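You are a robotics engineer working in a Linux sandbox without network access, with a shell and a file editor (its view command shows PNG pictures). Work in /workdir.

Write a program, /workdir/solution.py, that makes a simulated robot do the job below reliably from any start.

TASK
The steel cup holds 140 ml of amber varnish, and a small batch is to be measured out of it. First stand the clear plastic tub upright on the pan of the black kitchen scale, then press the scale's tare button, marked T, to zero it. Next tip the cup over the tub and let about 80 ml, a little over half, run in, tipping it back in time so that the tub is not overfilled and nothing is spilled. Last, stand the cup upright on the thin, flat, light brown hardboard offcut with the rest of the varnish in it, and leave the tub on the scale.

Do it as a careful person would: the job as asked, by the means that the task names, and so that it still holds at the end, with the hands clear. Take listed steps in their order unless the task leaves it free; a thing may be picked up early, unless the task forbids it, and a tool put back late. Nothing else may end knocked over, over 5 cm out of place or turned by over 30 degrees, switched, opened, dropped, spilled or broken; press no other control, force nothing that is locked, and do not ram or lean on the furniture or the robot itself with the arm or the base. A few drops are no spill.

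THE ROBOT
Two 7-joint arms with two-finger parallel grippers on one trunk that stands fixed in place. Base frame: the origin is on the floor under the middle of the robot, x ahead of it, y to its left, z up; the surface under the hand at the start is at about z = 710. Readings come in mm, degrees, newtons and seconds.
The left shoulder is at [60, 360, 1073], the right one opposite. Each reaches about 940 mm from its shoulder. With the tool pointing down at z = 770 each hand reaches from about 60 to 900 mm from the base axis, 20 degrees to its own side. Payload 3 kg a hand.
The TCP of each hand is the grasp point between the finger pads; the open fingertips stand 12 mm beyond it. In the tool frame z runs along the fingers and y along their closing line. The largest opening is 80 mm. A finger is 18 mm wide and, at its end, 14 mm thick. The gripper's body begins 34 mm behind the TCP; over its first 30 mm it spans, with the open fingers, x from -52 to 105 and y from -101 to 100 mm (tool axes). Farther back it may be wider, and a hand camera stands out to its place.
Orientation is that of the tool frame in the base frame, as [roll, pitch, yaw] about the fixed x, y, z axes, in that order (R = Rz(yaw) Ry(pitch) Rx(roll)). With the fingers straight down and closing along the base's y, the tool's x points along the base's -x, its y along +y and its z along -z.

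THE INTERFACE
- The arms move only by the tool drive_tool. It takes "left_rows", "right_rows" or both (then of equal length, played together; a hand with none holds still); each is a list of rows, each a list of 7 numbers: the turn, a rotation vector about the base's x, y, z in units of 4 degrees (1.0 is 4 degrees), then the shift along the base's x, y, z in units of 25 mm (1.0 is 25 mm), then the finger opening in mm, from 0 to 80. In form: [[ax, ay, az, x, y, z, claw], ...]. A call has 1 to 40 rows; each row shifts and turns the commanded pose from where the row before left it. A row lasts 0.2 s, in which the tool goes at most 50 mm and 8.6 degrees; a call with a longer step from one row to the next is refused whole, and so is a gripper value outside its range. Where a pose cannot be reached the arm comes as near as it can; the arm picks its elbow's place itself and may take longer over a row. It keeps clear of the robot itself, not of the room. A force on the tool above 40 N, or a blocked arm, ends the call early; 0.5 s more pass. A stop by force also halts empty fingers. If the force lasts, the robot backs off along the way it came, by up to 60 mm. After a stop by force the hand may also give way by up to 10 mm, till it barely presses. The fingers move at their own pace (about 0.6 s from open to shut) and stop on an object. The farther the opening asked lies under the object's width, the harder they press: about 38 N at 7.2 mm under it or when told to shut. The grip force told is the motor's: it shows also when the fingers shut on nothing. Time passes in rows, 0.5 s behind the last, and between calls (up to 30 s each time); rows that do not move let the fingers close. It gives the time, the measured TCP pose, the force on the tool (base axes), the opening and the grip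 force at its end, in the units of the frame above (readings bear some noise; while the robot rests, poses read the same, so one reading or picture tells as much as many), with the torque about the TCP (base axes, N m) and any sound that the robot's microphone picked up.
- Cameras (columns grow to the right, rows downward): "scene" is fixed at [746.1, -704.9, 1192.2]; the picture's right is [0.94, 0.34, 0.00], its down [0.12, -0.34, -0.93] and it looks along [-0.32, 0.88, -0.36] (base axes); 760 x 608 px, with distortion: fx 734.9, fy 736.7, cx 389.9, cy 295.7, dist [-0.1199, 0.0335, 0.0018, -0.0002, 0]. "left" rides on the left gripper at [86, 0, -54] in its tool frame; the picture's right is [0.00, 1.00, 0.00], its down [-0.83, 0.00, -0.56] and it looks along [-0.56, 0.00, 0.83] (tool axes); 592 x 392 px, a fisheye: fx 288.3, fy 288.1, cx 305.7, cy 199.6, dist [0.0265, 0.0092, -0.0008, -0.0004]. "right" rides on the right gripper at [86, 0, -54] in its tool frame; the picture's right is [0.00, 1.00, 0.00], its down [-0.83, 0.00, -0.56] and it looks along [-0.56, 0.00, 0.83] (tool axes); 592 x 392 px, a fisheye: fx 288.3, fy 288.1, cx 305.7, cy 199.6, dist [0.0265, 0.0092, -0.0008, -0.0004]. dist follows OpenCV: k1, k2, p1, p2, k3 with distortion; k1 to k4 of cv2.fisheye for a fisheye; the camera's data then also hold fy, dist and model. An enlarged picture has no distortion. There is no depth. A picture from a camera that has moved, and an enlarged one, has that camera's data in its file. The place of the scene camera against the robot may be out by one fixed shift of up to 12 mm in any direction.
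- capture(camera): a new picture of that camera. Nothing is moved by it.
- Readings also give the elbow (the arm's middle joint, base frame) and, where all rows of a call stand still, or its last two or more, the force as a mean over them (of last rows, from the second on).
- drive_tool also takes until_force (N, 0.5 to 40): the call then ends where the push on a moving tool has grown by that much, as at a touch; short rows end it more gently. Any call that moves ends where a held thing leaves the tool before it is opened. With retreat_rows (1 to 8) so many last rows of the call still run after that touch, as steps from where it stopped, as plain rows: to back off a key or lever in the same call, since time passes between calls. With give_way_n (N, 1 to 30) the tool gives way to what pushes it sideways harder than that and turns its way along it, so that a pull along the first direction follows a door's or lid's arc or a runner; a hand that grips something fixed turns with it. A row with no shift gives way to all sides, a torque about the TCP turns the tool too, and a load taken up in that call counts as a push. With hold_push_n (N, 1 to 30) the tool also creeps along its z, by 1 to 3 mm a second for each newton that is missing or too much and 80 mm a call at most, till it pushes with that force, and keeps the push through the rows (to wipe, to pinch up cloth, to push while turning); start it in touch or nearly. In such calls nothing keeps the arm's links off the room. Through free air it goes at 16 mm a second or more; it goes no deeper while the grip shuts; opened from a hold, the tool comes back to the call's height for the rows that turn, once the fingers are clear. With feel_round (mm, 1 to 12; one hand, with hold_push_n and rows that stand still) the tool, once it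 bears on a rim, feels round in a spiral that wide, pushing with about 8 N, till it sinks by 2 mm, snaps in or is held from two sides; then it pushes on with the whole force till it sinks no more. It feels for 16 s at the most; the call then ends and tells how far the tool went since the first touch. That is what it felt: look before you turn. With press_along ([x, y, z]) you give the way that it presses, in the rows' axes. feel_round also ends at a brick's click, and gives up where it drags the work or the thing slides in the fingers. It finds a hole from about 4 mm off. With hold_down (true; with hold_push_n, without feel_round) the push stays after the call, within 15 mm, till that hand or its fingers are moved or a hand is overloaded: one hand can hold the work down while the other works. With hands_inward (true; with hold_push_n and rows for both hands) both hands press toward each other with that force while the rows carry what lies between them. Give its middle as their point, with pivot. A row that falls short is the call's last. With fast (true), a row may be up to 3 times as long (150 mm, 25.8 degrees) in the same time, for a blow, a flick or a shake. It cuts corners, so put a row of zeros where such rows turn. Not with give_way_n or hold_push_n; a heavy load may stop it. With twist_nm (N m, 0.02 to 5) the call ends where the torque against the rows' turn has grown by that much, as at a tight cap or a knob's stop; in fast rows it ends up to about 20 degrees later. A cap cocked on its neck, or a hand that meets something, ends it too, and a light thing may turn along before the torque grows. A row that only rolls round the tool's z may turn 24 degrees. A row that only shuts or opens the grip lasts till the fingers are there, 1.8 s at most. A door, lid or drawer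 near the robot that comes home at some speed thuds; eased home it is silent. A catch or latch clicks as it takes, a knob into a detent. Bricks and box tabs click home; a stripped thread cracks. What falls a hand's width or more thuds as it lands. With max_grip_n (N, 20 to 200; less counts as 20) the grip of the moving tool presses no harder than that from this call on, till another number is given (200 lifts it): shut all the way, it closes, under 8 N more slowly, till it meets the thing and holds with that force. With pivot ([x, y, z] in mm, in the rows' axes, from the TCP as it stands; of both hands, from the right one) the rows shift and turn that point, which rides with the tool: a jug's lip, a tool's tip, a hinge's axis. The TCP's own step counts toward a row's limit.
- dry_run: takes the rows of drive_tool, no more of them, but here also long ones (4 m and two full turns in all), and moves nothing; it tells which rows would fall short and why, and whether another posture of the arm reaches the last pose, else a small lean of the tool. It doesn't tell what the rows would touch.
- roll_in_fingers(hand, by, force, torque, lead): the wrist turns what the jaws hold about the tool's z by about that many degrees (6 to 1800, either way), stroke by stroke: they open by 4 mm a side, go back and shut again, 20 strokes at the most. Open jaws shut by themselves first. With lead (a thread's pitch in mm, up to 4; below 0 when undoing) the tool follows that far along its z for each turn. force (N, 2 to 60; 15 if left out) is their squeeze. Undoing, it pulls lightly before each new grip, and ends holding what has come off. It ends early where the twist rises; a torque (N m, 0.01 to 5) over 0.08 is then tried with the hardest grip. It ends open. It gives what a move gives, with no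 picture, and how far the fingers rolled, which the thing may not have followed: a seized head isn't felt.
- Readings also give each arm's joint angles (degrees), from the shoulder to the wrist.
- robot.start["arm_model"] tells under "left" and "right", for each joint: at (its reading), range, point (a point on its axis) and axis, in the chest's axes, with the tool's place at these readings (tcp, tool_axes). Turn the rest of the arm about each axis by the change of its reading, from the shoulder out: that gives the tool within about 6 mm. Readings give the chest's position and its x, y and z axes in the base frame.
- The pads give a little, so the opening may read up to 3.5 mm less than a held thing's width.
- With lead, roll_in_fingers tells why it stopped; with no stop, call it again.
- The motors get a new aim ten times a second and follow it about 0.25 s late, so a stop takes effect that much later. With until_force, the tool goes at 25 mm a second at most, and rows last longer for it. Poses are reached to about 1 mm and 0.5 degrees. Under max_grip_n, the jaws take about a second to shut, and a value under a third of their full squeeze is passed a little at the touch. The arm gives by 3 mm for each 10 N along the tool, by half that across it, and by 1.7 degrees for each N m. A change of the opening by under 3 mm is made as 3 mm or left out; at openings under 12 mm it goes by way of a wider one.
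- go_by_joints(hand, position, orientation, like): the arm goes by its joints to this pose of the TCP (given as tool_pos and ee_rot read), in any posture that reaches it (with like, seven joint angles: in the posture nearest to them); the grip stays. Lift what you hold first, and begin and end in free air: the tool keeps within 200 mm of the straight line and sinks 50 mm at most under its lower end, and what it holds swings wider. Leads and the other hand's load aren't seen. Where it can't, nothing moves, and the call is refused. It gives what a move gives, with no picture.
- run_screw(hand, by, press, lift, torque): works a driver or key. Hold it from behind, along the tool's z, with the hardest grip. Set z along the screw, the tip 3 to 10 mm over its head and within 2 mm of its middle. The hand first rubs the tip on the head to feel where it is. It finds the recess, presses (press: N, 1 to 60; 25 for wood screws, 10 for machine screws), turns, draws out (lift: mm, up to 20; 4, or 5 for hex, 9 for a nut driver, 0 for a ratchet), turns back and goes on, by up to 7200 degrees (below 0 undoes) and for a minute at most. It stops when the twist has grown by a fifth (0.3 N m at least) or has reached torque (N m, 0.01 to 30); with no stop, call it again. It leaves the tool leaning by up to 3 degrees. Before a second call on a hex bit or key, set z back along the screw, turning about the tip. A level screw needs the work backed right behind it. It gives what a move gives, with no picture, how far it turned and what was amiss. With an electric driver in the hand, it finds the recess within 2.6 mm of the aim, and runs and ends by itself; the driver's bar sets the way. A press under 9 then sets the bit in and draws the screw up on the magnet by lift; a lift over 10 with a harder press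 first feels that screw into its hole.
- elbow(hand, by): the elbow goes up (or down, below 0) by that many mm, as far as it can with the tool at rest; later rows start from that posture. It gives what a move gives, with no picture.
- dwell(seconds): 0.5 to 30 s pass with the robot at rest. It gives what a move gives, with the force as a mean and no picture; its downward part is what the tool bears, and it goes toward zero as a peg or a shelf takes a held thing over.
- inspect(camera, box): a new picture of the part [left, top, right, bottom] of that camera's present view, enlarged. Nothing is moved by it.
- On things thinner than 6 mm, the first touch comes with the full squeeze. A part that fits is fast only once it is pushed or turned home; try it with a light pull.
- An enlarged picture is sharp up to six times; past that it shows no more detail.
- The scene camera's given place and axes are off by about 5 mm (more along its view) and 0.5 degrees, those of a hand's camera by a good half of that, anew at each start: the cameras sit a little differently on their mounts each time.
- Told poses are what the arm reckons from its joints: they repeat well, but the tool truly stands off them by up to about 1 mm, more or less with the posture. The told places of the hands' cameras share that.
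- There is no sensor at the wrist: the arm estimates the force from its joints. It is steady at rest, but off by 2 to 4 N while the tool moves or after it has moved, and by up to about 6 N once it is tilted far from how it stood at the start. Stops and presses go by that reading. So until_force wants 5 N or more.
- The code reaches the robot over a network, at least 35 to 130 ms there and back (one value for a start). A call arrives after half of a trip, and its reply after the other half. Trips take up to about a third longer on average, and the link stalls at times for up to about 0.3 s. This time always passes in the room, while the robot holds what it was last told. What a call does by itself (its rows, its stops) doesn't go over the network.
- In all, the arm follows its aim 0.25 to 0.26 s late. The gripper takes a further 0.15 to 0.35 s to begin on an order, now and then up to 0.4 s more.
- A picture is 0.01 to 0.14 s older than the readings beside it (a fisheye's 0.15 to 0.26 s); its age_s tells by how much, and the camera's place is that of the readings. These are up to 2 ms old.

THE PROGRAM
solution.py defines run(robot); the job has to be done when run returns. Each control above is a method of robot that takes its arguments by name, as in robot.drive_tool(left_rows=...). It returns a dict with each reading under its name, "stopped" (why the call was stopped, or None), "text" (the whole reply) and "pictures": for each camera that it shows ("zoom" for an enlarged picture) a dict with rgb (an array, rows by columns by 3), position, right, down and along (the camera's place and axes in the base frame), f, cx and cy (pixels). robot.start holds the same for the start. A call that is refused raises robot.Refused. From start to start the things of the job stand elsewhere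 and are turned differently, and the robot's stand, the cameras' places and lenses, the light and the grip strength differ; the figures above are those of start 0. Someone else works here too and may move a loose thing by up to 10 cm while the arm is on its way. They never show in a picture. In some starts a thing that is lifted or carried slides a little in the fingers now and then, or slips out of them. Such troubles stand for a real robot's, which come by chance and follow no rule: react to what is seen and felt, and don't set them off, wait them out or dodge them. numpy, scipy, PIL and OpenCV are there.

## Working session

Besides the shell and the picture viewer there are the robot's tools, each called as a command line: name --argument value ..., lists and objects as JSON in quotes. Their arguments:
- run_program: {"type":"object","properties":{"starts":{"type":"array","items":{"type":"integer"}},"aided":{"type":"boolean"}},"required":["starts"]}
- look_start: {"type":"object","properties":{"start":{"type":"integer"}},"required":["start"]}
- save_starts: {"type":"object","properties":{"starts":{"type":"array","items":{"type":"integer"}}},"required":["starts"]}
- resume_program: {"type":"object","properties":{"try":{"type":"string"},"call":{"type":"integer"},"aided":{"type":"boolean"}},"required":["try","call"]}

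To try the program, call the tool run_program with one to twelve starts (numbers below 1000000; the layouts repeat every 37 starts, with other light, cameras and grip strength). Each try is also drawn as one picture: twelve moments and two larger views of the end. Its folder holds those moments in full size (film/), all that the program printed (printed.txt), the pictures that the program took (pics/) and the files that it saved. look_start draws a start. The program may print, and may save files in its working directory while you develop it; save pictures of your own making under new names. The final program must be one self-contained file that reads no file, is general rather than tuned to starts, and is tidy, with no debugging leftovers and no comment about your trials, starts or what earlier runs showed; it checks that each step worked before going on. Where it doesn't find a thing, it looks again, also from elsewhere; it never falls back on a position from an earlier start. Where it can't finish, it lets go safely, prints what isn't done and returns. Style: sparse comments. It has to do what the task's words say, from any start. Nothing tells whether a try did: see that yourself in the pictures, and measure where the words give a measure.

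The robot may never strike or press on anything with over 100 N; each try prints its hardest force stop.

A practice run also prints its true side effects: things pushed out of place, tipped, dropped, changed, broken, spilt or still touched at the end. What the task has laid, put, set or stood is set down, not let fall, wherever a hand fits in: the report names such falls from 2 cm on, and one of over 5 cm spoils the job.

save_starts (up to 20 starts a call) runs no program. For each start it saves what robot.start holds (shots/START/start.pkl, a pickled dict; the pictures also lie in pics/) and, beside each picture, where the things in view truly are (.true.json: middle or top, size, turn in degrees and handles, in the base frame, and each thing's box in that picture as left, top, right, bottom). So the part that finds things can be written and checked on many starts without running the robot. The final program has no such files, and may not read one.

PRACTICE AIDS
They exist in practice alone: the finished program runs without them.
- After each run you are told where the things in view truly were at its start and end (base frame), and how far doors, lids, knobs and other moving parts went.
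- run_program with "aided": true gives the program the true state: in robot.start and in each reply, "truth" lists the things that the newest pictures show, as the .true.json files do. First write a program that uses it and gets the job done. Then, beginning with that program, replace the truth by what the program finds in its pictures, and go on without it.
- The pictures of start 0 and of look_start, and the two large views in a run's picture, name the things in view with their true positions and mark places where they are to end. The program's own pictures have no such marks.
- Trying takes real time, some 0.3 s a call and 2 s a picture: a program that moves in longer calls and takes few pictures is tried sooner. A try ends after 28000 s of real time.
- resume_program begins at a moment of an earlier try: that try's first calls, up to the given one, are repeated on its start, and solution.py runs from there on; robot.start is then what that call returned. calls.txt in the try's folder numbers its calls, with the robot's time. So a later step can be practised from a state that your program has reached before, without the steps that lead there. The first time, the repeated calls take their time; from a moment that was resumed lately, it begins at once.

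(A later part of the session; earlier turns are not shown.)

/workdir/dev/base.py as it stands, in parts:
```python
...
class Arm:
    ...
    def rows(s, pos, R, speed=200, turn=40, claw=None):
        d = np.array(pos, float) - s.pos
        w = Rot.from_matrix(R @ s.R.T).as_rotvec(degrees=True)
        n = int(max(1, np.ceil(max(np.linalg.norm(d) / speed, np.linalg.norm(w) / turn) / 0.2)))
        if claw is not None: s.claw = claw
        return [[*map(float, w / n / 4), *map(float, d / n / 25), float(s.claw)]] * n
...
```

```bash
cd /workdir; python - <<'E'
import glob,cv2,numpy as np,os
S=(297,298,300,301,303,304,307,309,314,320,323,328); rows=[]; extra=[]
for s in S:
    d=f'/workdir/runs/041_start{s}'
    caps=[os.path.basename(f)[:5] for f in sorted(glob.glob(d+'/pics/*.png')) if 'zoom' not in f and not os.path.basename(f).startswith('000')]
    print(s,len(caps),''.join(c[4] for c in caps))
    z=sorted(glob.glob(d+'/pics/*zoom*.png')); l=sorted(glob.glob(d+'/pics/*left*.png'))
    a,b,c=(cv2.imread(f) for f in (z[0],z[-1],l[-1]))
    im=np.hstack([cv2.resize(x,(130,130),interpolation=cv2.INTER_AREA) for x in (a,b,c[20:270,180:430])])
    cv2.putText(im,str(s),(2,14),0,0.5,(0,255,255),1); rows.append(im)
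top=np.vstack([np.hstack(rows[i:i+4]) for i in range(0,12,4)])
for s in (298,304):
    fs=sorted(glob.glob(f'/workdir/runs/041_start{s}/pics/*_right.png'))[3:9]; r=[]
    for f in fs:
        im=cv2.resize(cv2.imread(f),(260,172),interpolation=cv2.INTER_AREA); cv2.putText(im,f'{s} '+os.path.basename(f)[:3],(2,14),0,0.5,(0,255,255),1); r.append(im)
    extra.append(np.hstack(r))
cv2.imwrite('/tmp/a.jpg',np.vstack([top]+extra))
E
cmp solution.py runs/041_start297/solution.py && echo same; grep -n "open(\|import \|print(" solution.py; awk 'length>120' solution.py
```

```text
297 15 lrrrrrrrrllrlll
298 19 lrrrrrrrrrrrrllrlll
300 15 lrrrrrrrrllrlll
301 15 lrrrrrrrrllrlll
303 15 lrrrrrrrrllrlll
304 19 lrrrrrrrrrrrrllrlll
307 15 lrrrrrrrrllrlll
309 15 lrrrrrrrrllrlll
314 15 lrrrrrrrrllrlll
320 15 lrrrrrrrrllrlll
323 15 lrrrrrrrrllrlll
328 15 lrrrrrrrrllrlll
same
5:from functools import cached_property
7:import cv2
8:import numpy as np
9:from scipy.ndimage import map_coordinates, maximum_filter
10:from scipy.optimize import minimize
11:from scipy.signal import fftconvolve
12:from scipy.spatial.transform import Rotation
876:                print(f"Not done: {', '.join(list(steps)[number:])} ({reason}).")
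899:        print(f'Done: the tub holds {job.grams} g, about {job.grams / GRAMS_PER_ML:.0f} ml.')
```

View /tmp/a.jpg

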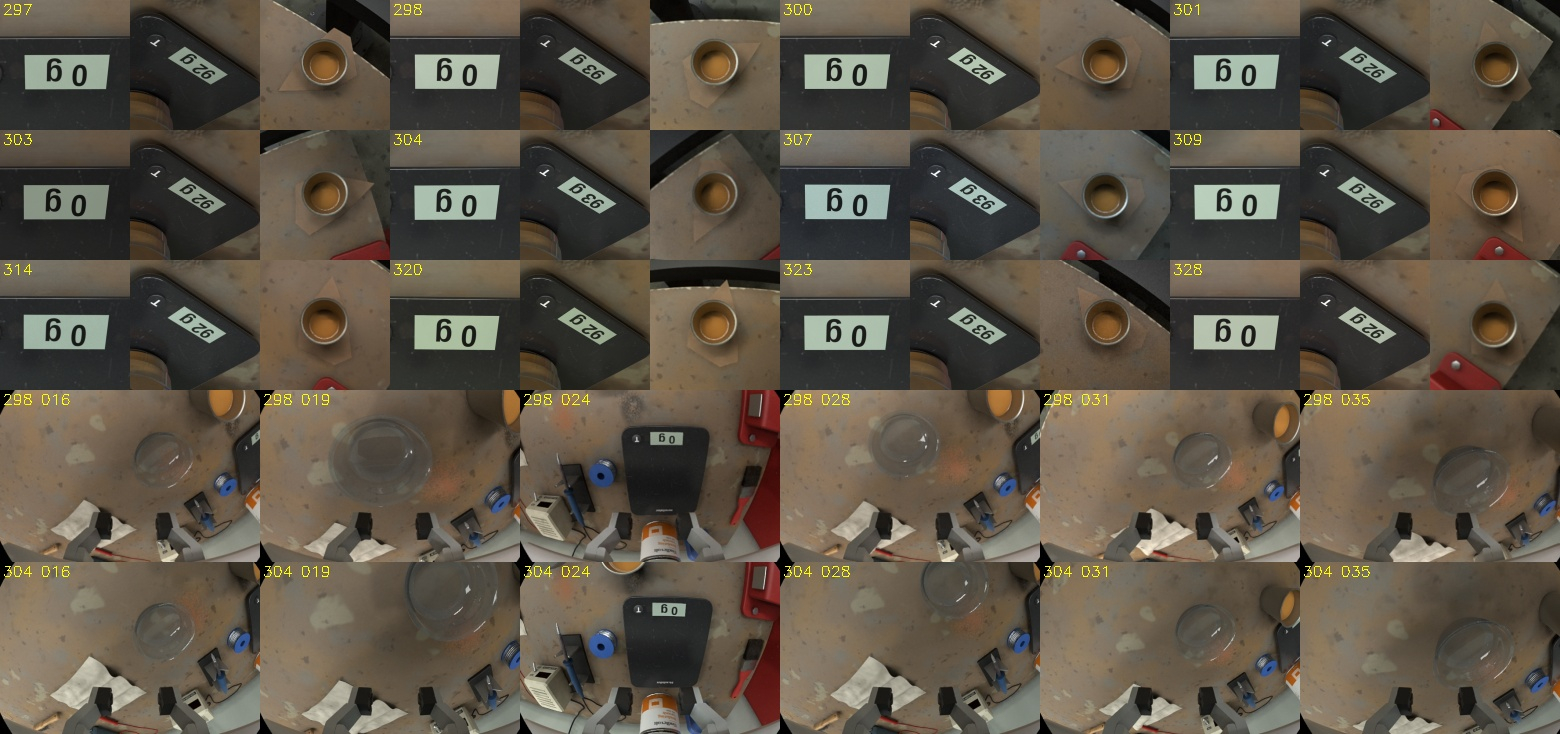

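```bash
cd /workdir && md5sum solution.py dev/main.py dev/main_v6.py && wc -l solution.py && ls && ls -t dev | head -80 && grep -n -i "dens\|gram\|_ML\|ml\b" solution.py
```

```text
55a69caf0c46b5e8ffa083a1e6ad8845  solution.py
55a69caf0c46b5e8ffa083a1e6ad8845  dev/main.py
55a69caf0c46b5e8ffa083a1e6ad8845  dev/main_v6.py
899 solution.py
dev
mont.py
pics
runs
shots
solution.py
start0
tabl.py
main_v6.py
main.py
main_v5.py
t_paths.py
sum.sh
tail.py
t_eye.py
t_tare.py
main_v4.py
main_v3_lean.py
t_deep.py
t_moved.py
main_v2.py
regress.py
lib.py
main_v1.py
e10.py
e9.py
e8.py
e7.py
e6.py
show.py
e5.py
see.py
cal.py
edge.py
top.py
e4.py
e3.py
kin.py
sheet.py
e2.py
cam.py
e1.py
base.py
20:# The batch is a little over half of what the cup holds, but never far from 80 ml.
21:BATCH_SHARE, BATCH_ML = 0.6, (71, 80)
22:GRAMS_PER_ML = 1.3
24:GRAMS_PER_DEGREE, EMPTY_TILT = 2.9, 78
327:def read_grams(picture, scale):
460:        self.grams = self.tilt = 0
515:        display, grams = placed(polygon(DISPLAY, PAN, 10), self.scale), None
518:            before, grams = grams, read_grams(self.right.zoom(display), self.scale)
519:            if grams is not None and grams == before:
521:        return grams
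728:            grams = self.weigh(4)
729:            if grams is not None:
730:                self.grams = grams
743:        """Grams that the cup held at first, from what has run out at its present tilt."""
744:        return self.grams + GRAMS_PER_DEGREE * (EMPTY_TILT - self.tilt)
747:        return round(np.clip(BATCH_SHARE * self.content(), *np.multiply(BATCH_ML, GRAMS_PER_ML))) - self.grams
749:    def update_grams(self):
752:            grams = self.weigh(1)
753:            if grams is not None and -3 <= grams - self.grams <= 35:
754:                gain, self.grams = grams - self.grams, grams
761:        gain = self.update_grams()
766:                if self.tilt > EMPTY_TILT or self.content() < 0.8 * BATCH_ML[0] * GRAMS_PER_ML:
770:            gain = self.update_grams()
773:        self.update_grams()
816:        self.grams = self.weigh() or self.grams
899:        print(f'Done: the tub holds {job.grams} g, about {job.grams / GRAMS_PER_ML:.0f} ml.')
```

```bash
cd /workdir && sed -n 1,60p solution.py && sed -n 715,830p solution.py && ls runs | tail -50 && ls runs/$(ls runs | tail -1)
```

```text
"""Measure out varnish: tub onto the scale, tare, pour by the display, cup onto the offcut.

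Lengths are in mm and angles in degrees. A pose on the bench is (x, y, yaw).
"""
from functools import cached_property

import cv2
import numpy as np
from scipy.ndimage import map_coordinates, maximum_filter
from scipy.optimize import minimize
from scipy.signal import fftconvolve
from scipy.spatial.transform import Rotation

UP = np.array([0.0, 0.0, 1.0])
BENCH = 710.0
PAN = BENCH + 18
BOARD = BENCH + 3
CLEAR = BENCH + 145

# The batch is a little over half of what the cup holds, but never far from 80 ml.
BATCH_SHARE, BATCH_ML = 0.6, (71, 80)
GRAMS_PER_ML = 1.3
# A tipped cup keeps this much for each degree short of the tilt that empties it.
GRAMS_PER_DEGREE, EMPTY_TILT = 2.9, 78

TUB_RADIUS, TUB_HEIGHT = 48.5, 43.0
CUP_RADIUS, CUP_BORE, CUP_FOOT, CUP_HEIGHT = 36.0, 32.6, 28.0, 62.5
# The cup is gripped this far under its rim, on the taper, which wedges it if it slides.
CUP_GRIP, CUP_TAPER = 28.0, 0.25
# The offcut's corners, about its middle.
OFFCUT = [(-42.6, -92.1), (-47.6, -9.1), (-33.6, 73.9), (1.9, 78.4), (60.1, 26.4), (40.9, -24.6)]
# Places on the scale, from the middle of its display; x points to the pan.
DISPLAY = [(-12.2, -30.2), (12.2, -30.2), (12.2, 30.2), (-12.2, 30.2)]
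PAN_MIDDLE = np.array([104.0, 0.0, PAN])
TARE_BUTTON = np.array([0.0, -55.0, PAN + 3])

# In tool axes: the camera, edges of an open finger, and the underside of the hand with a margin.
CAMERA = {'position': [86, 0, -54], 'right': [0, 1, 0], 'down': [-0.828, 0, -0.561], 'along': [-0.561, 0, 0.828]}
FINGER_EDGES = np.array([[[7.4, 50.2, 9.2], [7.4, 50.2, -3.6]], [[7.4, 55.7, 8.9], [7.4, 55.7, -3.7]],
                         [[7.4, 41.7, 10.2], [7.4, 54.4, 11.0]], [[8.4, 57.1, -7.0], [8.4, 66.5, -20.9]],
                         [[6.4, 49.1, -5.2], [-9.6, 49.4, -4.8]], [[-10.6, 49.6, -7.0], [-11.6, 56.5, -19.1]]])
HULL = np.array([[x, y, -25] for x in range(-50, 51, 25) for y in range(-120, 121, 12)]
                + [[x, y, -25] for x in (-70, 75, 100, 120) for y in range(-36, 37, 12)])

# The left shoulder, the wrist in tool axes, and how near to each other the elbow brings them.
SHOULDER, WRIST, FOLDED = np.array([60.0, 360.0, 1073.0]), [88, 0, -207], 205
REST = {'left': [420, 430, 1000], 'right': [400, -470, 1000]}
LOOKOUTS = {'left': [[380, 170, 1090], [420, 0, 1090], [350, 260, 1080], [310, 40, 1040], [520, 120, 1060]],
            'right': [[500, -190, 1090], [520, -20, 1070], [420, -310, 1040], [400, -90, 1020], [600, -220, 1040],
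                      [670, 120, 1050]]}

# The display's digits 0 to 9: nine rows of six ink levels each.
DIGITS = ['158861 484495 770077 860068 860068 860068 770077 494494 168851',
          '148710 678810 417810 007810 007810 007810 007810 227832 788888',
          '168872 684486 440078 000286 002882 038720 286100 794333 888888',
          '168872 684496 330077 002484 007961 001387 440068 784487 278872',
          '001881 005881 028581 065481 371481 751582 888998 222582 000481',
          '588885 683221 671100 787861 685597 110078 320068 784486 278861',
          '048871 395485 770011 864651 886696 870078 770068 494387 158872',
          '888888 333487 000383 001760 005820 018600 039400 059200 068100',
        self.left.feel(*self.cup_pose(place, floor - 9, heading), 6, 18)
        self.cup, self.cup_floor, self.heading = np.array(place[:2]), floor, heading
        self.left.grip(80)
        self.left.move(*self.cup_pose(place, floor + 110, heading), 150)

    # Pouring

    def watch_display(self):
        """Bring the right camera to a place beside the work from which it can read the display."""
        for offset in [-225, -225, 255], [-180, -270, 270], [-270, -170, 240]:
            self.right.aim(at_height(self.scale, PAN) + offset, tool_axes(bearing(offset), -10))
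            scale = find_scale(self.right.look(), self.scale, 130)
            self.scale = self.scale if scale is None else scale
            grams = self.weigh(4)
            if grams is not None:
                self.grams = grams
                return
        raise Missed('the display could not be read')

    def tip_cup(self, heading, tilt, spin):
        """Tip the cup away from the camera, about its lip, which is kept as low over the tub as the foot allows."""
        angle = np.radians(tilt)
        foot_below_lip = CUP_HEIGHT * np.cos(angle) - (CUP_RADIUS - CUP_FOOT) * np.sin(angle)
        lip = at_height(self.tub, PAN + TUB_HEIGHT + 12 + max(foot_below_lip, 14)) - 5 * toward(heading)
        axes = tool_axes(heading, tilt)
        self.move_cup(lip - axes @ [-CUP_RADIUS, 0, max(self.slide(), 0) - CUP_GRIP], axes, 100, spin)

    def content(self):
        """Grams that the cup held at first, from what has run out at its present tilt."""
        return self.grams + GRAMS_PER_DEGREE * (EMPTY_TILT - self.tilt)

    def lacking(self):
        return round(np.clip(BATCH_SHARE * self.content(), *np.multiply(BATCH_ML, GRAMS_PER_ML))) - self.grams

    def update_grams(self):
        """Read the display while varnish runs; tells by how much it has risen."""
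        for _ in range(3):
            grams = self.weigh(1)
            if grams is not None and -3 <= grams - self.grams <= 35:
                gain, self.grams = grams - self.grams, grams
                return gain
        raise Missed('the display gives no sound reading')

    def trickle(self, heading):
        """Tip on whenever the flow slackens, ever more gently, and tip back just before the batch is complete."""
        self.tip_cup(heading, self.tilt, 15)
        gain = self.update_grams()
        while self.lacking() > 1.5 * gain:
            if abs(self.slide()) > 9:
                raise Missed('the cup has slid in the fingers')
            if gain < max(self.lacking() / 6, 1):
                if self.tilt > EMPTY_TILT or self.content() < 0.8 * BATCH_ML[0] * GRAMS_PER_ML:
                    raise Failed('no more varnish reaches the tub')
                self.tilt += np.clip(self.lacking() / 12, 0.5, 4)
                self.tip_cup(heading, self.tilt, 15)
            gain = self.update_grams()
        self.tip_cup(heading, self.tilt - 18, 40)
        self.left.wait(3)
        self.update_grams()

    def approach_tub(self, heading):
        """Bring the cup to the tub and a camera to the display; tells whether the tub is seen well on the pan."""
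        for distance in 45, 85, 15:
            self.move_cup(*self.cup_pose(self.tub - distance * toward(heading)[:2], BENCH + 105, heading))
            self.secure_cup()
            self.watch_display()
            middle = placed(PAN_MIDDLE, self.scale)
            tub = find_tub_on_pan(self.hide_cup(self.left.look()), middle, 80)
            if tub is not None:
                self.tub = tub
                return self.tilt > 0 or apart(tub, middle) < 28
        return False

    def tub_pattern(self):
        """The edges in the side of the tub that faces the right camera, which the cup never hides."""
        side = bearing(self.right.position[:2] - self.tub)
        wall = placed([circle(TUB_RADIUS, z)[:49] for z in PAN + np.arange(TUB_HEIGHT + 1)], [*self.tub, side - 90])
        return self.right.zoom(np.vstack(wall)).edges(wall).ravel()

    def pour(self):
        if not self.holds_cup():
            self.right.rest()
            self.take_cup()
        heading = bearing(self.tub - SHOULDER[:2]) - 80
        if not self.approach_tub(heading):
            if not self.tilt:
                self.attempt(self.clear_hands)
                self.attempt(self.tare)
            raise Missed('the tub is not seen in the middle of the pan')
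        pattern = self.tub_pattern()
        self.tip_cup(heading, 0, 20)
        if np.corrcoef(pattern, self.tub_pattern())[0, 1] < 0.5:
            raise Missed('the tub has moved')
        self.tilt = max(self.tilt - 5, 20)
        try:
            while self.lacking() > 0:
                self.trickle(heading)
        finally:
            for back in np.linspace(self.tilt - 18, 0, 3):
                self.tip_cup(heading, back, 35)
        self.left.wait(4)
        self.grams = self.weigh() or self.grams

    def stand_cup(self):
        hand = self.left

        def approach(offcut):
            axes = self.cup_pose(offcut, BOARD + 110, self.cup_heading(offcut, BOARD))[1]
            self.move_cup(at_height(offcut, BOARD) - axes @ [10, 0, 237], axes)

        def finder(picture, near, reach):
            return find_offcut(self.hide_cup(picture), near, reach)

        self.right.rest()
        if not self.holds_cup():
            if self.cup_floor == BOARD and self.cup_is_placed():
032_start40
033_start111
033_start112
033_start113
033_start114
033_start115
033_start117
033_start119
033_start123
033_start126
033_start128
033_start130
033_start132
034_start132
035_start132
036_start45
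036_start58
036_start60
036_start62
036_start66
036_start67
036_start81
036_start84
037_start132
038_start148
038_start169
038_start177
038_start195
038_start201
038_start205
038_start208
038_start211
038_start215
038_start218
038_start220
038_start231
039_start208
040_start215
041_start297
041_start298
041_start300
041_start301
041_start303
041_start304
041_start307
041_start309
041_start314
041_start320
041_start323
041_start328
calls.txt
film
film.png
pics
printed.txt
solution.py
```

```bash
cd /workdir && cat start0/pics/000_scene.json | head -50; ls start0/pics shots | head -40; cat shots/0/pics/*scene*.true.json 2>/dev/null | head -100
```

```text
{"position": [746.1, -704.9, 1192.2], "right": [0.94, 0.3412, 0.0], "down": [0.1246, -0.3431, -0.931], "along": [-0.3177, 0.8751, -0.365], "f": 734.9, "cx": 389.9, "cy": 295.7, "fy": 736.7, "dist": [-0.1199, 0.0335, 0.0018, -0.0002, 0], "model": "radial", "age_s": 0.082}shots:
0
1
10
11
12
13
14
15
16
17
18
19
2
20
21
22
23
24
25
26
27
28
29
3
30
31
32
33
34
35
36
37
38
39
4
5
6
7
8
{"time_s": 0.0, "things": [{"name": "clear plastic tub", "centre": [478.0, -98.0, 732.0], "size": [98.0, 96.0, 44.0], "yaw": 102.0, "tilt": 0, "foot_top_z": [710.0, 754.0], "box": [303, 424, 395, 500]}, {"name": "kitchen scale pan", "top": [718.0, 70.0, 728.0], "size": [146.0, 140.0], "yaw": -90.0}, {"name": "kitchen scale tare button", "centre": [614.0, 15.0, 729.0], "handles": [[614.0, 15.0, 731.0]], "moves": "slides", "axis": [0.0, 0.0, -1.0], "now": -0.0, "shut_open": [0.0, 2.0], "box": [491, 431, 506, 442]}, {"name": "steel varnish cup", "centre": [593.0, -76.0, 742.0], "size": [72.0, 70.0, 63.0], "yaw": 2.0, "tilt": 0, "foot_top_z": [710.0, 773.0], "box": [425, 423, 497, 509]}, {"name": "hardboard offcut", "centre": [322.0, 162.0, 712.0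], "size": [108.0, 173.0, 3.0], "yaw": -140.0, "tilt": 0, "foot_top_z": [710.0, 713.0], "box": [290, 329, 365, 385]}, {"name": "vice jaw", "centre": [532.0, 350.0, 780.0], "moves": "slides", "axis": [0.0, 1.0, 0.0], "now": 0.0, "shut_open": [0.0, 80.0], "box": [452, 244, 546, 344]}, {"name": "cotton rag", "centre": [573.0, -433.0, 715.0], "corners": [[482.0, -531.0, 713.0], [665.0, -529.0, 712.0], [658.0, -333.0, 711.0], [481.0, -339.0, 714.0]], "top_z": 733.0, "own_corners": [[658.0, -333.0, 711.0], [481.0, -339.0, 714.0], [482.0, -531.0, 713.0], [665.0, -529.0, 712.0]], "lies_open": 0.87}, {"name": "vice screw bar", "centre": [532.0, 425.0, 756.0], "handles": [[532.0, 427.0, 756.0]], "moves": "turns", "axis": [0.0, -1.0, 0.0], "pivot": [532.0, 409.0, 756.0], "now": 0.0, "shut_open": [0.0, 200.0], "box": [455, 276, 555, 294]}, {"name": "reel of solder", "centre": [685.0, -65.0, 725.0], "size": [58.0, 55.0, 30.0], "yaw": -180.0, "tilt": 0, "foot_top_z": [710.0, 740.0], "box": [520, 465, 578, 522]}, {"name": "soldering station switch", "centre": [743.0, -312.0, 744.0], "handles": [[739.0, -312.0, 742.0]], "moves": "turns", "axis": [0.0, 1.0, 0.0], "pivot": [758.0, -312.0, 750.0], "now": -22.0, "shut_open": [-22.0, 22.0]}, {"name": "soldering iron", "centre": [727.0, -155.0, 752.0], "size": [206.0, 24.0, 24.0], "yaw": 180.0, "tilt": 2, "foot_top_z": [737.0, 767.0], "box": [469, 509, 710, 567]}, {"name": "soldering iron rest", "centre": [740.0, -155.0, 737.0], "size": [150.0, 60.0, 55.0], "yaw": 180.0, "tilt": 0, "foot_top_z": [710.0, 765.0], "box": [503, 499, 679, 604]}, {"name": "kitchen scale", "centre": [700.0, 70.0, 719.0], "size": [170.0, 220.0, 18.0], "yaw": -90.0, "tilt": 0, "foot_top_z": [710.0, 728.0], "box": [481, 381, 676, 488]}, {"name": "soldering station", "centre":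 [820.0, -280.0, 752.0], "size": [120.0, 110.0, 85.0], "yaw": 180.0, "tilt": 0, "foot_top_z": [710.0, 795.0], "box": [609, 558, 783, 616]}, {"name": "red test prod", "centre": [655.0, -510.0, 718.0], "size": [130.0, 20.0, 17.0], "yaw": 180.0, "tilt": 0, "foot_top_z": [710.0, 727.0]}, {"name": "paint brush", "centre": [780.0, 310.0, 718.0], "size": [220.0, 51.0, 17.0], "yaw": -177.0, "tilt": 0, "foot_top_z": [710.0, 727.0], "handles": [[844.0, 313.0, 718.0]], "box": [576, 336, 733, 375]}]}
```

```bash
cd /workdir && ls runs | head -70 | tr '\n' ' '; echo; for d in runs/00[0-9]_* runs/01[0-2]_*; do echo "== $d"; tail -n 14 $d/printed.txt | cut -c1-200; done | head -300
```

```text
003_start0 004_start7 005_start7 006_start0 006_start1 006_start11 006_start12 006_start15 006_start22 006_start23 006_start29 006_start3 006_start30 006_start6 006_start9 007_start0 008_start0 009_start0 010_start0 010_start2 010_start4 010_start8 011_start0 012_start0 012_start13 012_start17 012_start21 012_start37 013_start0 014_start15 014_start5 014_start7 014_start9 015_start10 015_start16 015_start22 015_start29 015_start31 015_start32 016_start11 016_start16 016_start22 016_start32 016_start34 017_start19 017_start24 018_start24 019_start24 020_start32 021_start22 022_start24 023_start11 023_start14 023_start16 023_start18 023_start22 023_start32 024_start20 024_start25 024_start26 024_start27 024_start28 024_start33 024_start35 024_start36 025_start42 025_start44 025_start46 025_start47 025_start50 
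== runs/003_start0
right_torque: [-0.05, -0.19, 0.06]
right_width: 80.1
right_grasp_force: 0.1
right_joint angles: [14.0, 18.1, 13.2, 120.2, 9.9, 69.5, 21.7]
right_elbow: [225.0, -300.1, 1348.1]
right joints allow a turn about the tool's z of: [100.0, -280.0]
chest position: [0.0, -0.1, 1073.3]
chest axes: [[1.0, 0.0002, 0.0], [-0.0002, 1.0, 0.0], [0.0, 0.0, 1.0]]
dict_keys(['stopped', 'text', 'clock', 'left_tool_pos', 'left_ee_rot', 'left_contact_force', 'left_torque', 'left_width', 'left_grasp_force', 'left_joint angles', 'left_elbow', 'right_tool_pos', 'righ
taken dict_keys(['stopped', 'text', 'taken', 'truth', 'pictures'])
2.73 times; it has an f, cx and cy of its own
{'position': array([ 423.5, -109.2,  989.7]), 'right': array([-1.e-03,  1.e+00,  8.e-04]), 'down': array([0.9974, 0.001 , 0.0721]), 'along': array([ 7.210e-02,  8.000e-04, -9.974e-01]), 'f': 785.9, 'c
{'position': array([ 746.1, -704.9, 1192.2]), 'right': array([0.94  , 0.3412, 0.    ]), 'down': array([ 0.1246, -0.3431, -0.931 ]), 'along': array([-0.3177,  0.8751, -0.365 ]), 'f': 2506.2, 'cx': 344.
left hand would fall short: row 1 (row 1: the arm is stretched; short by 433.0 mm and 0.0 degrees; no clear posture reaches the last pose from here)
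== runs/004_start7
    {'name': 'steel varnish cup', 'centre': [480.0, -18.0, 742.0], 'size': [72.0, 70.0, 63.0], 'yaw': -45.0, 'tilt': 0, 'foot_top_z': [710.0, 773.0]}
tilt 46 t 67.8 [641.6, 103.3, 809.2] [180.0, -19.3, -23.6] F [-0.5, -0.4, 0.6] T [0.06, -0.15, 0.13] w 0.0 29.8 q [30.7, 51.6, -12.7, 77.8, -162.1, -33.0, -12.7] None
    {'name': 'clear plastic tub', 'centre': [714.0, 70.0, 750.0], 'size': [98.0, 96.0, 44.0], 'yaw': -104.0, 'tilt': 0, 'foot_top_z': [728.0, 772.0]}
    {'name': 'steel varnish cup', 'centre': [480.0, -18.0, 742.0], 'size': [72.0, 70.0, 63.0], 'yaw': -45.0, 'tilt': 0, 'foot_top_z': [710.0, 773.0]}
tilt 49 t 72.0 [633.7, 106.8, 802.9] [-179.8, -18.2, -23.7] F [0.2, -1.1, 0.1] T [0.28, 0.0, 0.12] w 0.0 29.5 q [31.0, 51.5, -12.9, 79.2, -162.0, -32.9, -12.9] None
    {'name': 'clear plastic tub', 'centre': [714.0, 70.0, 750.0], 'size': [98.0, 96.0, 44.0], 'yaw': -104.0, 'tilt': 0, 'foot_top_z': [728.0, 772.0]}
    {'name': 'steel varnish cup', 'centre': [480.0, -18.0, 742.0], 'size': [72.0, 70.0, 63.0], 'yaw': -45.0, 'tilt': 0, 'foot_top_z': [710.0, 773.0]}
tilt 52 t 73.3 [633.7, 106.9, 802.8] [-179.8, -18.2, -23.7] F [0.2, -1.0, 0.1] T [0.28, 0.0, 0.11] w 0.0 29.2 q [31.0, 51.5, -12.9, 79.2, -162.0, -32.9, -12.9] None
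    {'name': 'clear plastic tub', 'centre': [714.0, 70.0, 750.0], 'size': [98.0, 96.0, 44.0], 'yaw': -104.0, 'tilt': 0, 'foot_top_z': [728.0, 772.0]}
    {'name': 'steel varnish cup', 'centre': [480.0, -18.0, 742.0], 'size': [72.0, 70.0, 63.0], 'yaw': -45.0, 'tilt': 0, 'foot_top_z': [710.0, 773.0]}
off t 83.6 [322.6, 273.3, 852.3] [179.3, -40.2, 60.5] F [-1.4, -1.8, 1.1] T [-0.01, 0.07, 0.11] w 0.0 29.6 q [45.6, -9.6, -11.7, 170.6, -67.6, 46.5, -25.3] None
set t 86.5 [323.0, 273.2, 757.4] [-179.9, -40.2, 59.6] F [-2.1, -0.8, 1.8] T [-0.11, 0.01, 0.1] w 0.0 29.3 q [48.5, 17.0, -15.3, 161.5, -83.1, 36.0, -4.1] None
away t 90.3 [290.6, 216.0, 838.9] [180.0, -40.0, 60.1] F [-1.9, -1.3, 1.6] T [-0.12, 0.21, 0.0] w 80.1 0.0 q [54.8, -3.7, -6.4, 166.8, -55.9, 48.0, -21.6] None
    {'name': 'steel varnish cup', 'centre': [480.0, -18.0, 742.0], 'size': [72.0, 70.0, 63.0], 'yaw': -45.0, 'tilt': 0, 'foot_top_z': [710.0, 773.0]}
== runs/005_start7
tilt 46 t 62.7 [728.6, 119.6, 820.9] [-179.9, 5.7, -101.9] F [-0.2, -0.4, -0.3] T [0.02, 0.09, -0.02] w 68.2 38.2 q [35.2, 48.7, -17.9, 85.7, 10.3, 48.5, 94.2] None
    ['clear plastic tub', [716.0, 68.0, 750.0], -104.0, 0, [728.0, 772.0]]
    ['steel varnish cup', [731.0, 131.0, 807.0], -21.0, 46, [755.0, 860.0]]
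tilt 49 t 64.5 [727.8, 119.6, 819.3] [180.0, 9.0, -101.9] F [-1.8, -1.4, 0.5] T [0.15, -0.13, 0.15] w 68.2 38.0 q [37.2, 49.5, -19.8, 85.0, 8.0, 49.4, 96.6] None
    ['clear plastic tub', [716.0, 68.0, 750.0], -104.0, 0, [728.0, 772.0]]
    ['steel varnish cup', [730.0, 131.0, 806.0], -21.0, 49, [753.0, 859.0]]
tilt 52 t 66.3 [728.9, 117.7, 819.3] [179.9, 12.0, -101.9] F [-0.8, 0.0, 0.4] T [-0.06, -0.02, 0.18] w 68.2 37.9 q [39.0, 50.5, -21.4, 83.8, 6.0, 50.6, 98.8] None
    ['clear plastic tub', [716.0, 68.0, 750.0], -104.0, 0, [728.0, 772.0]]
    ['steel varnish cup', [730.0, 130.0, 807.0], -20.0, 52, [754.0, 860.0]]
off t 76.4 [323.8, 275.9, 853.0] [179.9, -40.0, -108.0] F [0.1, 1.9, -1.1] T [0.23, -0.21, -0.02] w 68.0 37.8 q [-4.2, -6.9, 5.2, 167.2, 55.2, 49.4, 24.9] None
STOP stopped in row 1 (left hand): the force on the tool changed by as much as was asked; the commanded pose now lies on the row's line, as far along as the tool got
set t 79.6 [324.5, 275.9, 762.2] [-180.0, -40.1, -108.0] F [0.0, 2.1, 1.4] T [0.08, -0.04, 0.02] w 67.8 37.3 q [-3.3, 16.1, 6.7, 160.0, 69.6, 39.5, 6.9] stopped in row 1 (left hand): the force on the 
away t 83.4 [344.7, 337.1, 839.3] [-179.6, -39.4, -108.3] F [-0.3, 2.0, -0.8] T [-0.05, -0.17, -0.12] w 79.9 0.0 q [-8.8, -0.4, -1.8, 162.0, 46.6, 50.3, 20.7] None
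    ['steel varnish cup', [323.0, 274.0, 745.0], -31.0, 0, [713.0, 777.0]]
== runs/006_start0
== runs/006_start1
== runs/006_start11
== runs/006_start12
== runs/006_start15
== runs/006_start22
== runs/006_start23
== runs/006_start29
== runs/006_start3
== runs/006_start30
== runs/006_start6
== runs/006_start9
== runs/007_start0
Traceback (most recent call last):
  File "solution.py", line 864, in run
    (dev_run if 'dev_run' in globals() else _run)(Spy(robot))
    ~~~~~~~~~~~~~~~~~~~~~~~~~~~~~~~~~~~~~~~~~~~~~^^^^^^^^^^^^
  File "solution.py", line 890, in dev_run
    job.attempt(job.stand_cup); job.clear_hands()
    ~~~~~~~~~~~^^^^^^^^^^^^^^^
  File "solution.py", line 772, in attempt
    raise Failed(reason)
<run_path>.Failed: the cup is not on the offcut
== runs/008_start0
== runs/009_start0
0 True [180.0, -39.6, -124.9] [0.7, -0.5, -1.7] 68.6
20 True [-179.9, -19.4, -125.3] [0.8, 0.2, -2.3] 68.6
35 True [-179.7, -4.5, -125.0] [1.1, -0.5, -2.9] 68.6
45 True [-179.8, 5.3, -124.8] [1.0, -0.6, -3.1] 68.6
55 True [179.9, 15.8, -125.1] [2.2, -1.0, -2.4] 68.6
65 True [179.8, 25.3, -124.9] [1.8, -0.9, -1.4] 68.6
75 True [-179.8, 35.4, -125.0] [1.6, -0.1, -1.7] 68.2
85 True [179.8, 45.6, -125.1] [0.7, 0.5, -1.3] 68.2
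95 True [179.7, 55.7, -125.2] [2.3, 0.7, -1.7] 68.2
[0.2, 0.0, -1.1]
== runs/010_start0
[(20, 0), (26, 0), (30, 0), (34, 4), (38, 14), (44, 33), (50, 53), (56, 74), (62, 89), (68, 103), (74, 113), (80, 120), (87, 120)]
121
STOP 294.9 [601.3, -75.5, 756.2] stopped in row 17 (right hand): the force on the tool passed its limit at 44 N (the readings are fro
== runs/010_start2
[(20, 0), (26, 0), (30, 0), (34, 3), (38, 11), (44, 29), (50, 52), (56, 70), (62, 86), (68, 101), (74, 111), (80, 120), (87, 122)]
122
== runs/010_start4
[(20, 0), (26, 0), (30, 0), (34, 4), (38, 12), (44, 29), (50, 51), (56, 70), (62, 87), (68, 101), (74, 112), (80, 120), (87, 120)]
120
STOP 298.6 [602.2, -54.9, 724.7] stopped in row 19 (right hand): the force on the tool passed its limit at 40 N (the readings are fro
== runs/010_start8
[(20, 0), (26, 0), (30, 0), (34, 0), (38, 8), (44, 22), (50, 43), (56, 63), (62, 82), (68, 96), (74, 108), (80, 118), (87, 126)]
126
STOP 283.4 [609.6, -97.3, 724.9] stopped in row 18 (right hand): the force on the tool passed its limit at 40 N (the readings are fro
== runs/011_start0
grams 58
== runs/012_start0
empty scale 0 full cup 171 171
== runs/012_start13
empty scale 0 full cup 171 171
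== runs/012_start17
empty scale 0 full cup 171 171
== runs/012_start21
empty scale 0 full cup 171 171
== runs/012_start37
empty scale 0 full cup 171 171
```

```bash
cd /workdir && for d in runs/038_* runs/041_*; do echo "$d: $(tail -n 1 $d/printed.txt)"; cmp -s $d/solution.py solution.py || echo DIFFERENT; done; ls runs/041_start328/film runs/041_start328/pics | head -120 | tr '\n' ' '
```

```text
runs/038_start148: Done: the tub holds 93 g, about 72 ml.
runs/038_start169: Done: the tub holds 92 g, about 71 ml.
runs/038_start177: Done: the tub holds 93 g, about 72 ml.
runs/038_start195: Done: the tub holds 93 g, about 72 ml.
runs/038_start201: Done: the tub holds 93 g, about 72 ml.
runs/038_start205: Done: the tub holds 93 g, about 72 ml.
runs/038_start208: Done: the tub holds 92 g, about 71 ml.
runs/038_start211: Done: the tub holds 92 g, about 71 ml.
runs/038_start215: Done: the tub holds 92 g, about 71 ml.
runs/038_start218: Done: the tub holds 92 g, about 71 ml.
runs/038_start220: Done: the tub holds 92 g, about 71 ml.
runs/038_start231: Done: the tub holds 93 g, about 72 ml.
runs/041_start297: Done: the tub holds 92 g, about 71 ml.
runs/041_start298: Done: the tub holds 93 g, about 72 ml.
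runs/041_start300: Done: the tub holds 92 g, about 71 ml.
runs/041_start301: Done: the tub holds 92 g, about 71 ml.
runs/041_start303: Done: the tub holds 92 g, about 71 ml.
runs/041_start304: Done: the tub holds 93 g, about 72 ml.
runs/041_start307: Done: the tub holds 93 g, about 72 ml.
runs/041_start309: Done: the tub holds 92 g, about 71 ml.
runs/041_start314: Done: the tub holds 92 g, about 71 ml.
runs/041_start320: Done: the tub holds 92 g, about 71 ml.
runs/041_start323: Done: the tub holds 93 g, about 72 ml.
runs/041_start328: Done: the tub holds 92 g, about 71 ml.
runs/041_start328/film: 00_0s.png 01_20s.png 02_36s.png 03_56s.png 04_76s.png 05_88s.png 06_108s.png 07_121s.png 08_142s.png 09_167s.png 10_186s.png 11_218s.png  runs/041_start328/pics: 000_left.json 000_left.png 000_right.json 000_right.png 000_scene.json 000_scene.png 003_left.json 003_left.png 007_right.json 007_right.png 012_right.json 012_right.png 016_right.json 016_right.png 019_right.json 019_right.png 028_right.json 028_right.png 039_right.json 039_right.png 042_right.json 042_right.png 053_right.json 053_right.png 056_zoom.json 056_zoom.png 058_zoom.json 058_zoom.png 064_left.json 064_left.png 068_left.json 068_left.png 078_right.json 078_right.png 081_zoom.json 081_zoom.png 083_zoom.json 083_zoom.png 085_left.json 085_left.png 086_zoom.json 086_zoom.png 089_zoom.json 089_zoom.png 092_zoom.json 092_zoom.png 096_zoom.json 096_zoom.png 099_zoom.json 099_zoom.png 103_zoom.json 103_zoom.png 106_zoom.json 106_zoom.png 109_zoom.json 109_zoom.png 113_zoom.json 113_zoom.png 116_zoom.json 116_zoom.png 118_zoom.json 118_zoom.png 122_zoom.json 122_zoom.png 124_zoom.json 124_zoom.png 127_zoom.json 127_zoom.png 130_zoom.json 130_zoom.png 133_zoom.json 133_zoom.png 135_zoom.json 135_zoom.png 138_zoom.json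 138_zoom.png 141_zoom.json 141_zoom.png 144_zoom.json 144_zoom.png 146_zoom.json 146_zoom.png 148_zoom.json 148_zoom.png 152_zoom.json 152_zoom.png 154_zoom.json 154_zoom.png 157_zoom.json 157_zoom.png 159_zoom.json 159_zoom.png 161_zoom.json 161_zoom.png 164_zoom.json 164_zoom.png 167_zoom.json 167_zoom.png 169_zoom.json 169_zoom.png 174_zoom.json 174_zoom.png 181_zoom.json 181_zoom.png 183_zoom.json 
```

```bash
cd /workdir && ls runs/041_start328/pics | tr '\n' ' ' | tail -c 900; echo; for r in 008_start0 009_start0 011_start0 013_start0; do echo == $r; ls runs/$r/pics | grep png | tr '\n' ' '; echo; cat runs/$r/printed.txt | tail -5; done; echo; cat dev/e9.py | head -60; echo ------; cat dev/e10.py | head -60; echo -----; cat dev/e8.py | head -60
```

```text
zoom.png 092_zoom.json 092_zoom.png 096_zoom.json 096_zoom.png 099_zoom.json 099_zoom.png 103_zoom.json 103_zoom.png 106_zoom.json 106_zoom.png 109_zoom.json 109_zoom.png 113_zoom.json 113_zoom.png 116_zoom.json 116_zoom.png 118_zoom.json 118_zoom.png 122_zoom.json 122_zoom.png 124_zoom.json 124_zoom.png 127_zoom.json 127_zoom.png 130_zoom.json 130_zoom.png 133_zoom.json 133_zoom.png 135_zoom.json 135_zoom.png 138_zoom.json 138_zoom.png 141_zoom.json 141_zoom.png 144_zoom.json 144_zoom.png 146_zoom.json 146_zoom.png 148_zoom.json 148_zoom.png 152_zoom.json 152_zoom.png 154_zoom.json 154_zoom.png 157_zoom.json 157_zoom.png 159_zoom.json 159_zoom.png 161_zoom.json 161_zoom.png 164_zoom.json 164_zoom.png 167_zoom.json 167_zoom.png 169_zoom.json 169_zoom.png 174_zoom.json 174_zoom.png 181_zoom.json 181_zoom.png 183_zoom.json 183_zoom.png 189_left.json 189_left.png 198_left.json 198_left.png 
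== 008_start0

== 009_start0
109_left.png 
65 True [179.8, 25.3, -124.9] [1.8, -0.9, -1.4] 68.6
75 True [-179.8, 35.4, -125.0] [1.6, -0.1, -1.7] 68.2
85 True [179.8, 45.6, -125.1] [0.7, 0.5, -1.3] 68.2
95 True [179.7, 55.7, -125.2] [2.3, 0.7, -1.7] 68.2
[0.2, 0.0, -1.1]
== 011_start0
079_right.png 081_zoom.png 083_zoom.png 106_zoom.png 108_zoom.png 142_left.png 
grams 58
== 013_start0
035_left.png 079_left.png 091_right.png 093_zoom.png 095_zoom.png 097_zoom.png 099_zoom.png 101_zoom.png 103_zoom.png 
85 True [-180.0, 45.4, -124.8] None
95 True [179.8, 55.8, -125.2] None
105 True [-179.7, 65.2, -124.6] None
112 True [179.5, 72.6, -125.6] None
empty cup 40 40

def dev_run(robot):
    job = Job(robot)
    job.attempt(job.survey)
    w0 = job.weigh()
    job.right.rest(); job.attempt(job.take_cup)
    job.set_cup_down(placed(PAN_MIDDLE, job.scale)[:2] - [15, 0], PAN)
    job.left.rest()
    job.watch_display()
    print('empty scale', w0, 'full cup', job.weigh(), job.weigh())
    job.right.rest()
------
def run(robot):
    job = Job(robot); job.left.opening = 0
    job.rim = np.array([11.1, 0, -10.1]); job.lean = 39.5
    job.scale = np.array([614., 70., 0.])
    heading = -125
    lip = np.array([480., 80., 860.])
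    for tilt in [0, 20, 35, 45, 55, 65, 75, 85, 95, 105, 112]:
        ok = job.left.move(*job.cup_pose(lip, heading, tilt, (CUP_RADIUS, 0, 0)), speed=100, spin=15); job.left.wait(1)
        print(tilt, ok, job.left.state['left_ee_rot'], job.left.state['stopped'])
    for _ in range(4): job.left.wait(30)
    for tilt in [80, 60, 30, 0]:
        job.left.move(*job.cup_pose(lip, heading, tilt, (CUP_RADIUS, 0, 0)), speed=100, spin=15)
    job.left.wait(10)
    robot.capture(camera='left')
    job.set_cup_down(placed(PAN_MIDDLE, job.scale)[:2] - [15, 0], PAN)
    job.left.rest()
    job.watch_display()
    print('empty cup', job.weigh(), job.weigh())
-----
def run(robot):
    job = Job(robot); job.left.opening = 0
    job.rim = np.array([10.9, -0.1, -10.3]); job.lean = 39.5
    job.scale = np.array([614., 70., 0.]); job.tub = np.array([717., 71.]); job.tub_floor = PAN
    heading = bearing(job.tub - SHOULDER) - 80
    job.carry_cup(at_height(job.tub, BENCH + 100) - 75 * toward(heading), heading)
    job.watch_display()
    job.tip_cup(heading, 0, 20)
    for tilt in np.linspace(20, TILT, 5):
        job.tip_cup(heading, tilt, 10); job.left.wait(3)
    for back in np.linspace(tilt, 0, 4)[1:]: job.tip_cup(heading, back, 35)
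    job.left.wait(5); print('grams', job.weigh())
    job.right.rest()
    heading = -125
    lip = np.array([520., -40., 850.])
    for tilt in [0, 20, 35, 45, 55, 65, 75, 85, 95]:
        job.left.move(*job.cup_pose(lip, heading, tilt, (CUP_RADIUS, 0, 0)), speed=100, spin=15); job.left.wait(3)
    job.left.wait(30); job.left.wait(20)
    for tilt in [60, 30, 0]:
        job.left.move(*job.cup_pose(lip, heading, tilt, (CUP_RADIUS, 0, 0)), speed=100, spin=15)
    job.left.wait(30)
    robot.capture(camera='left')ls: cannot access 'runs/008_start0/pics': No such file or directory
```

View /workdir/runs/041_start328/film.png

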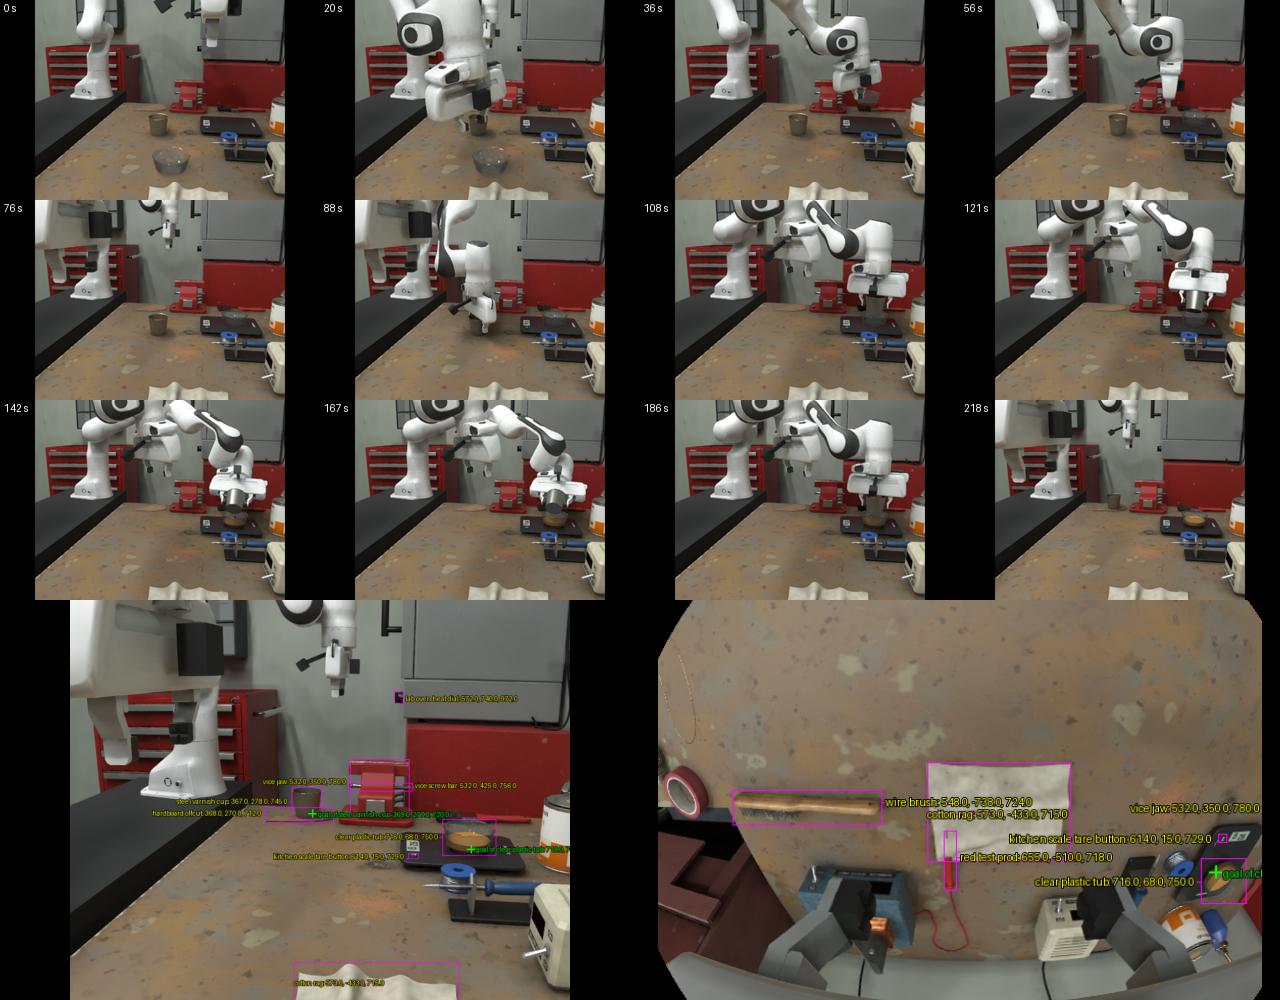

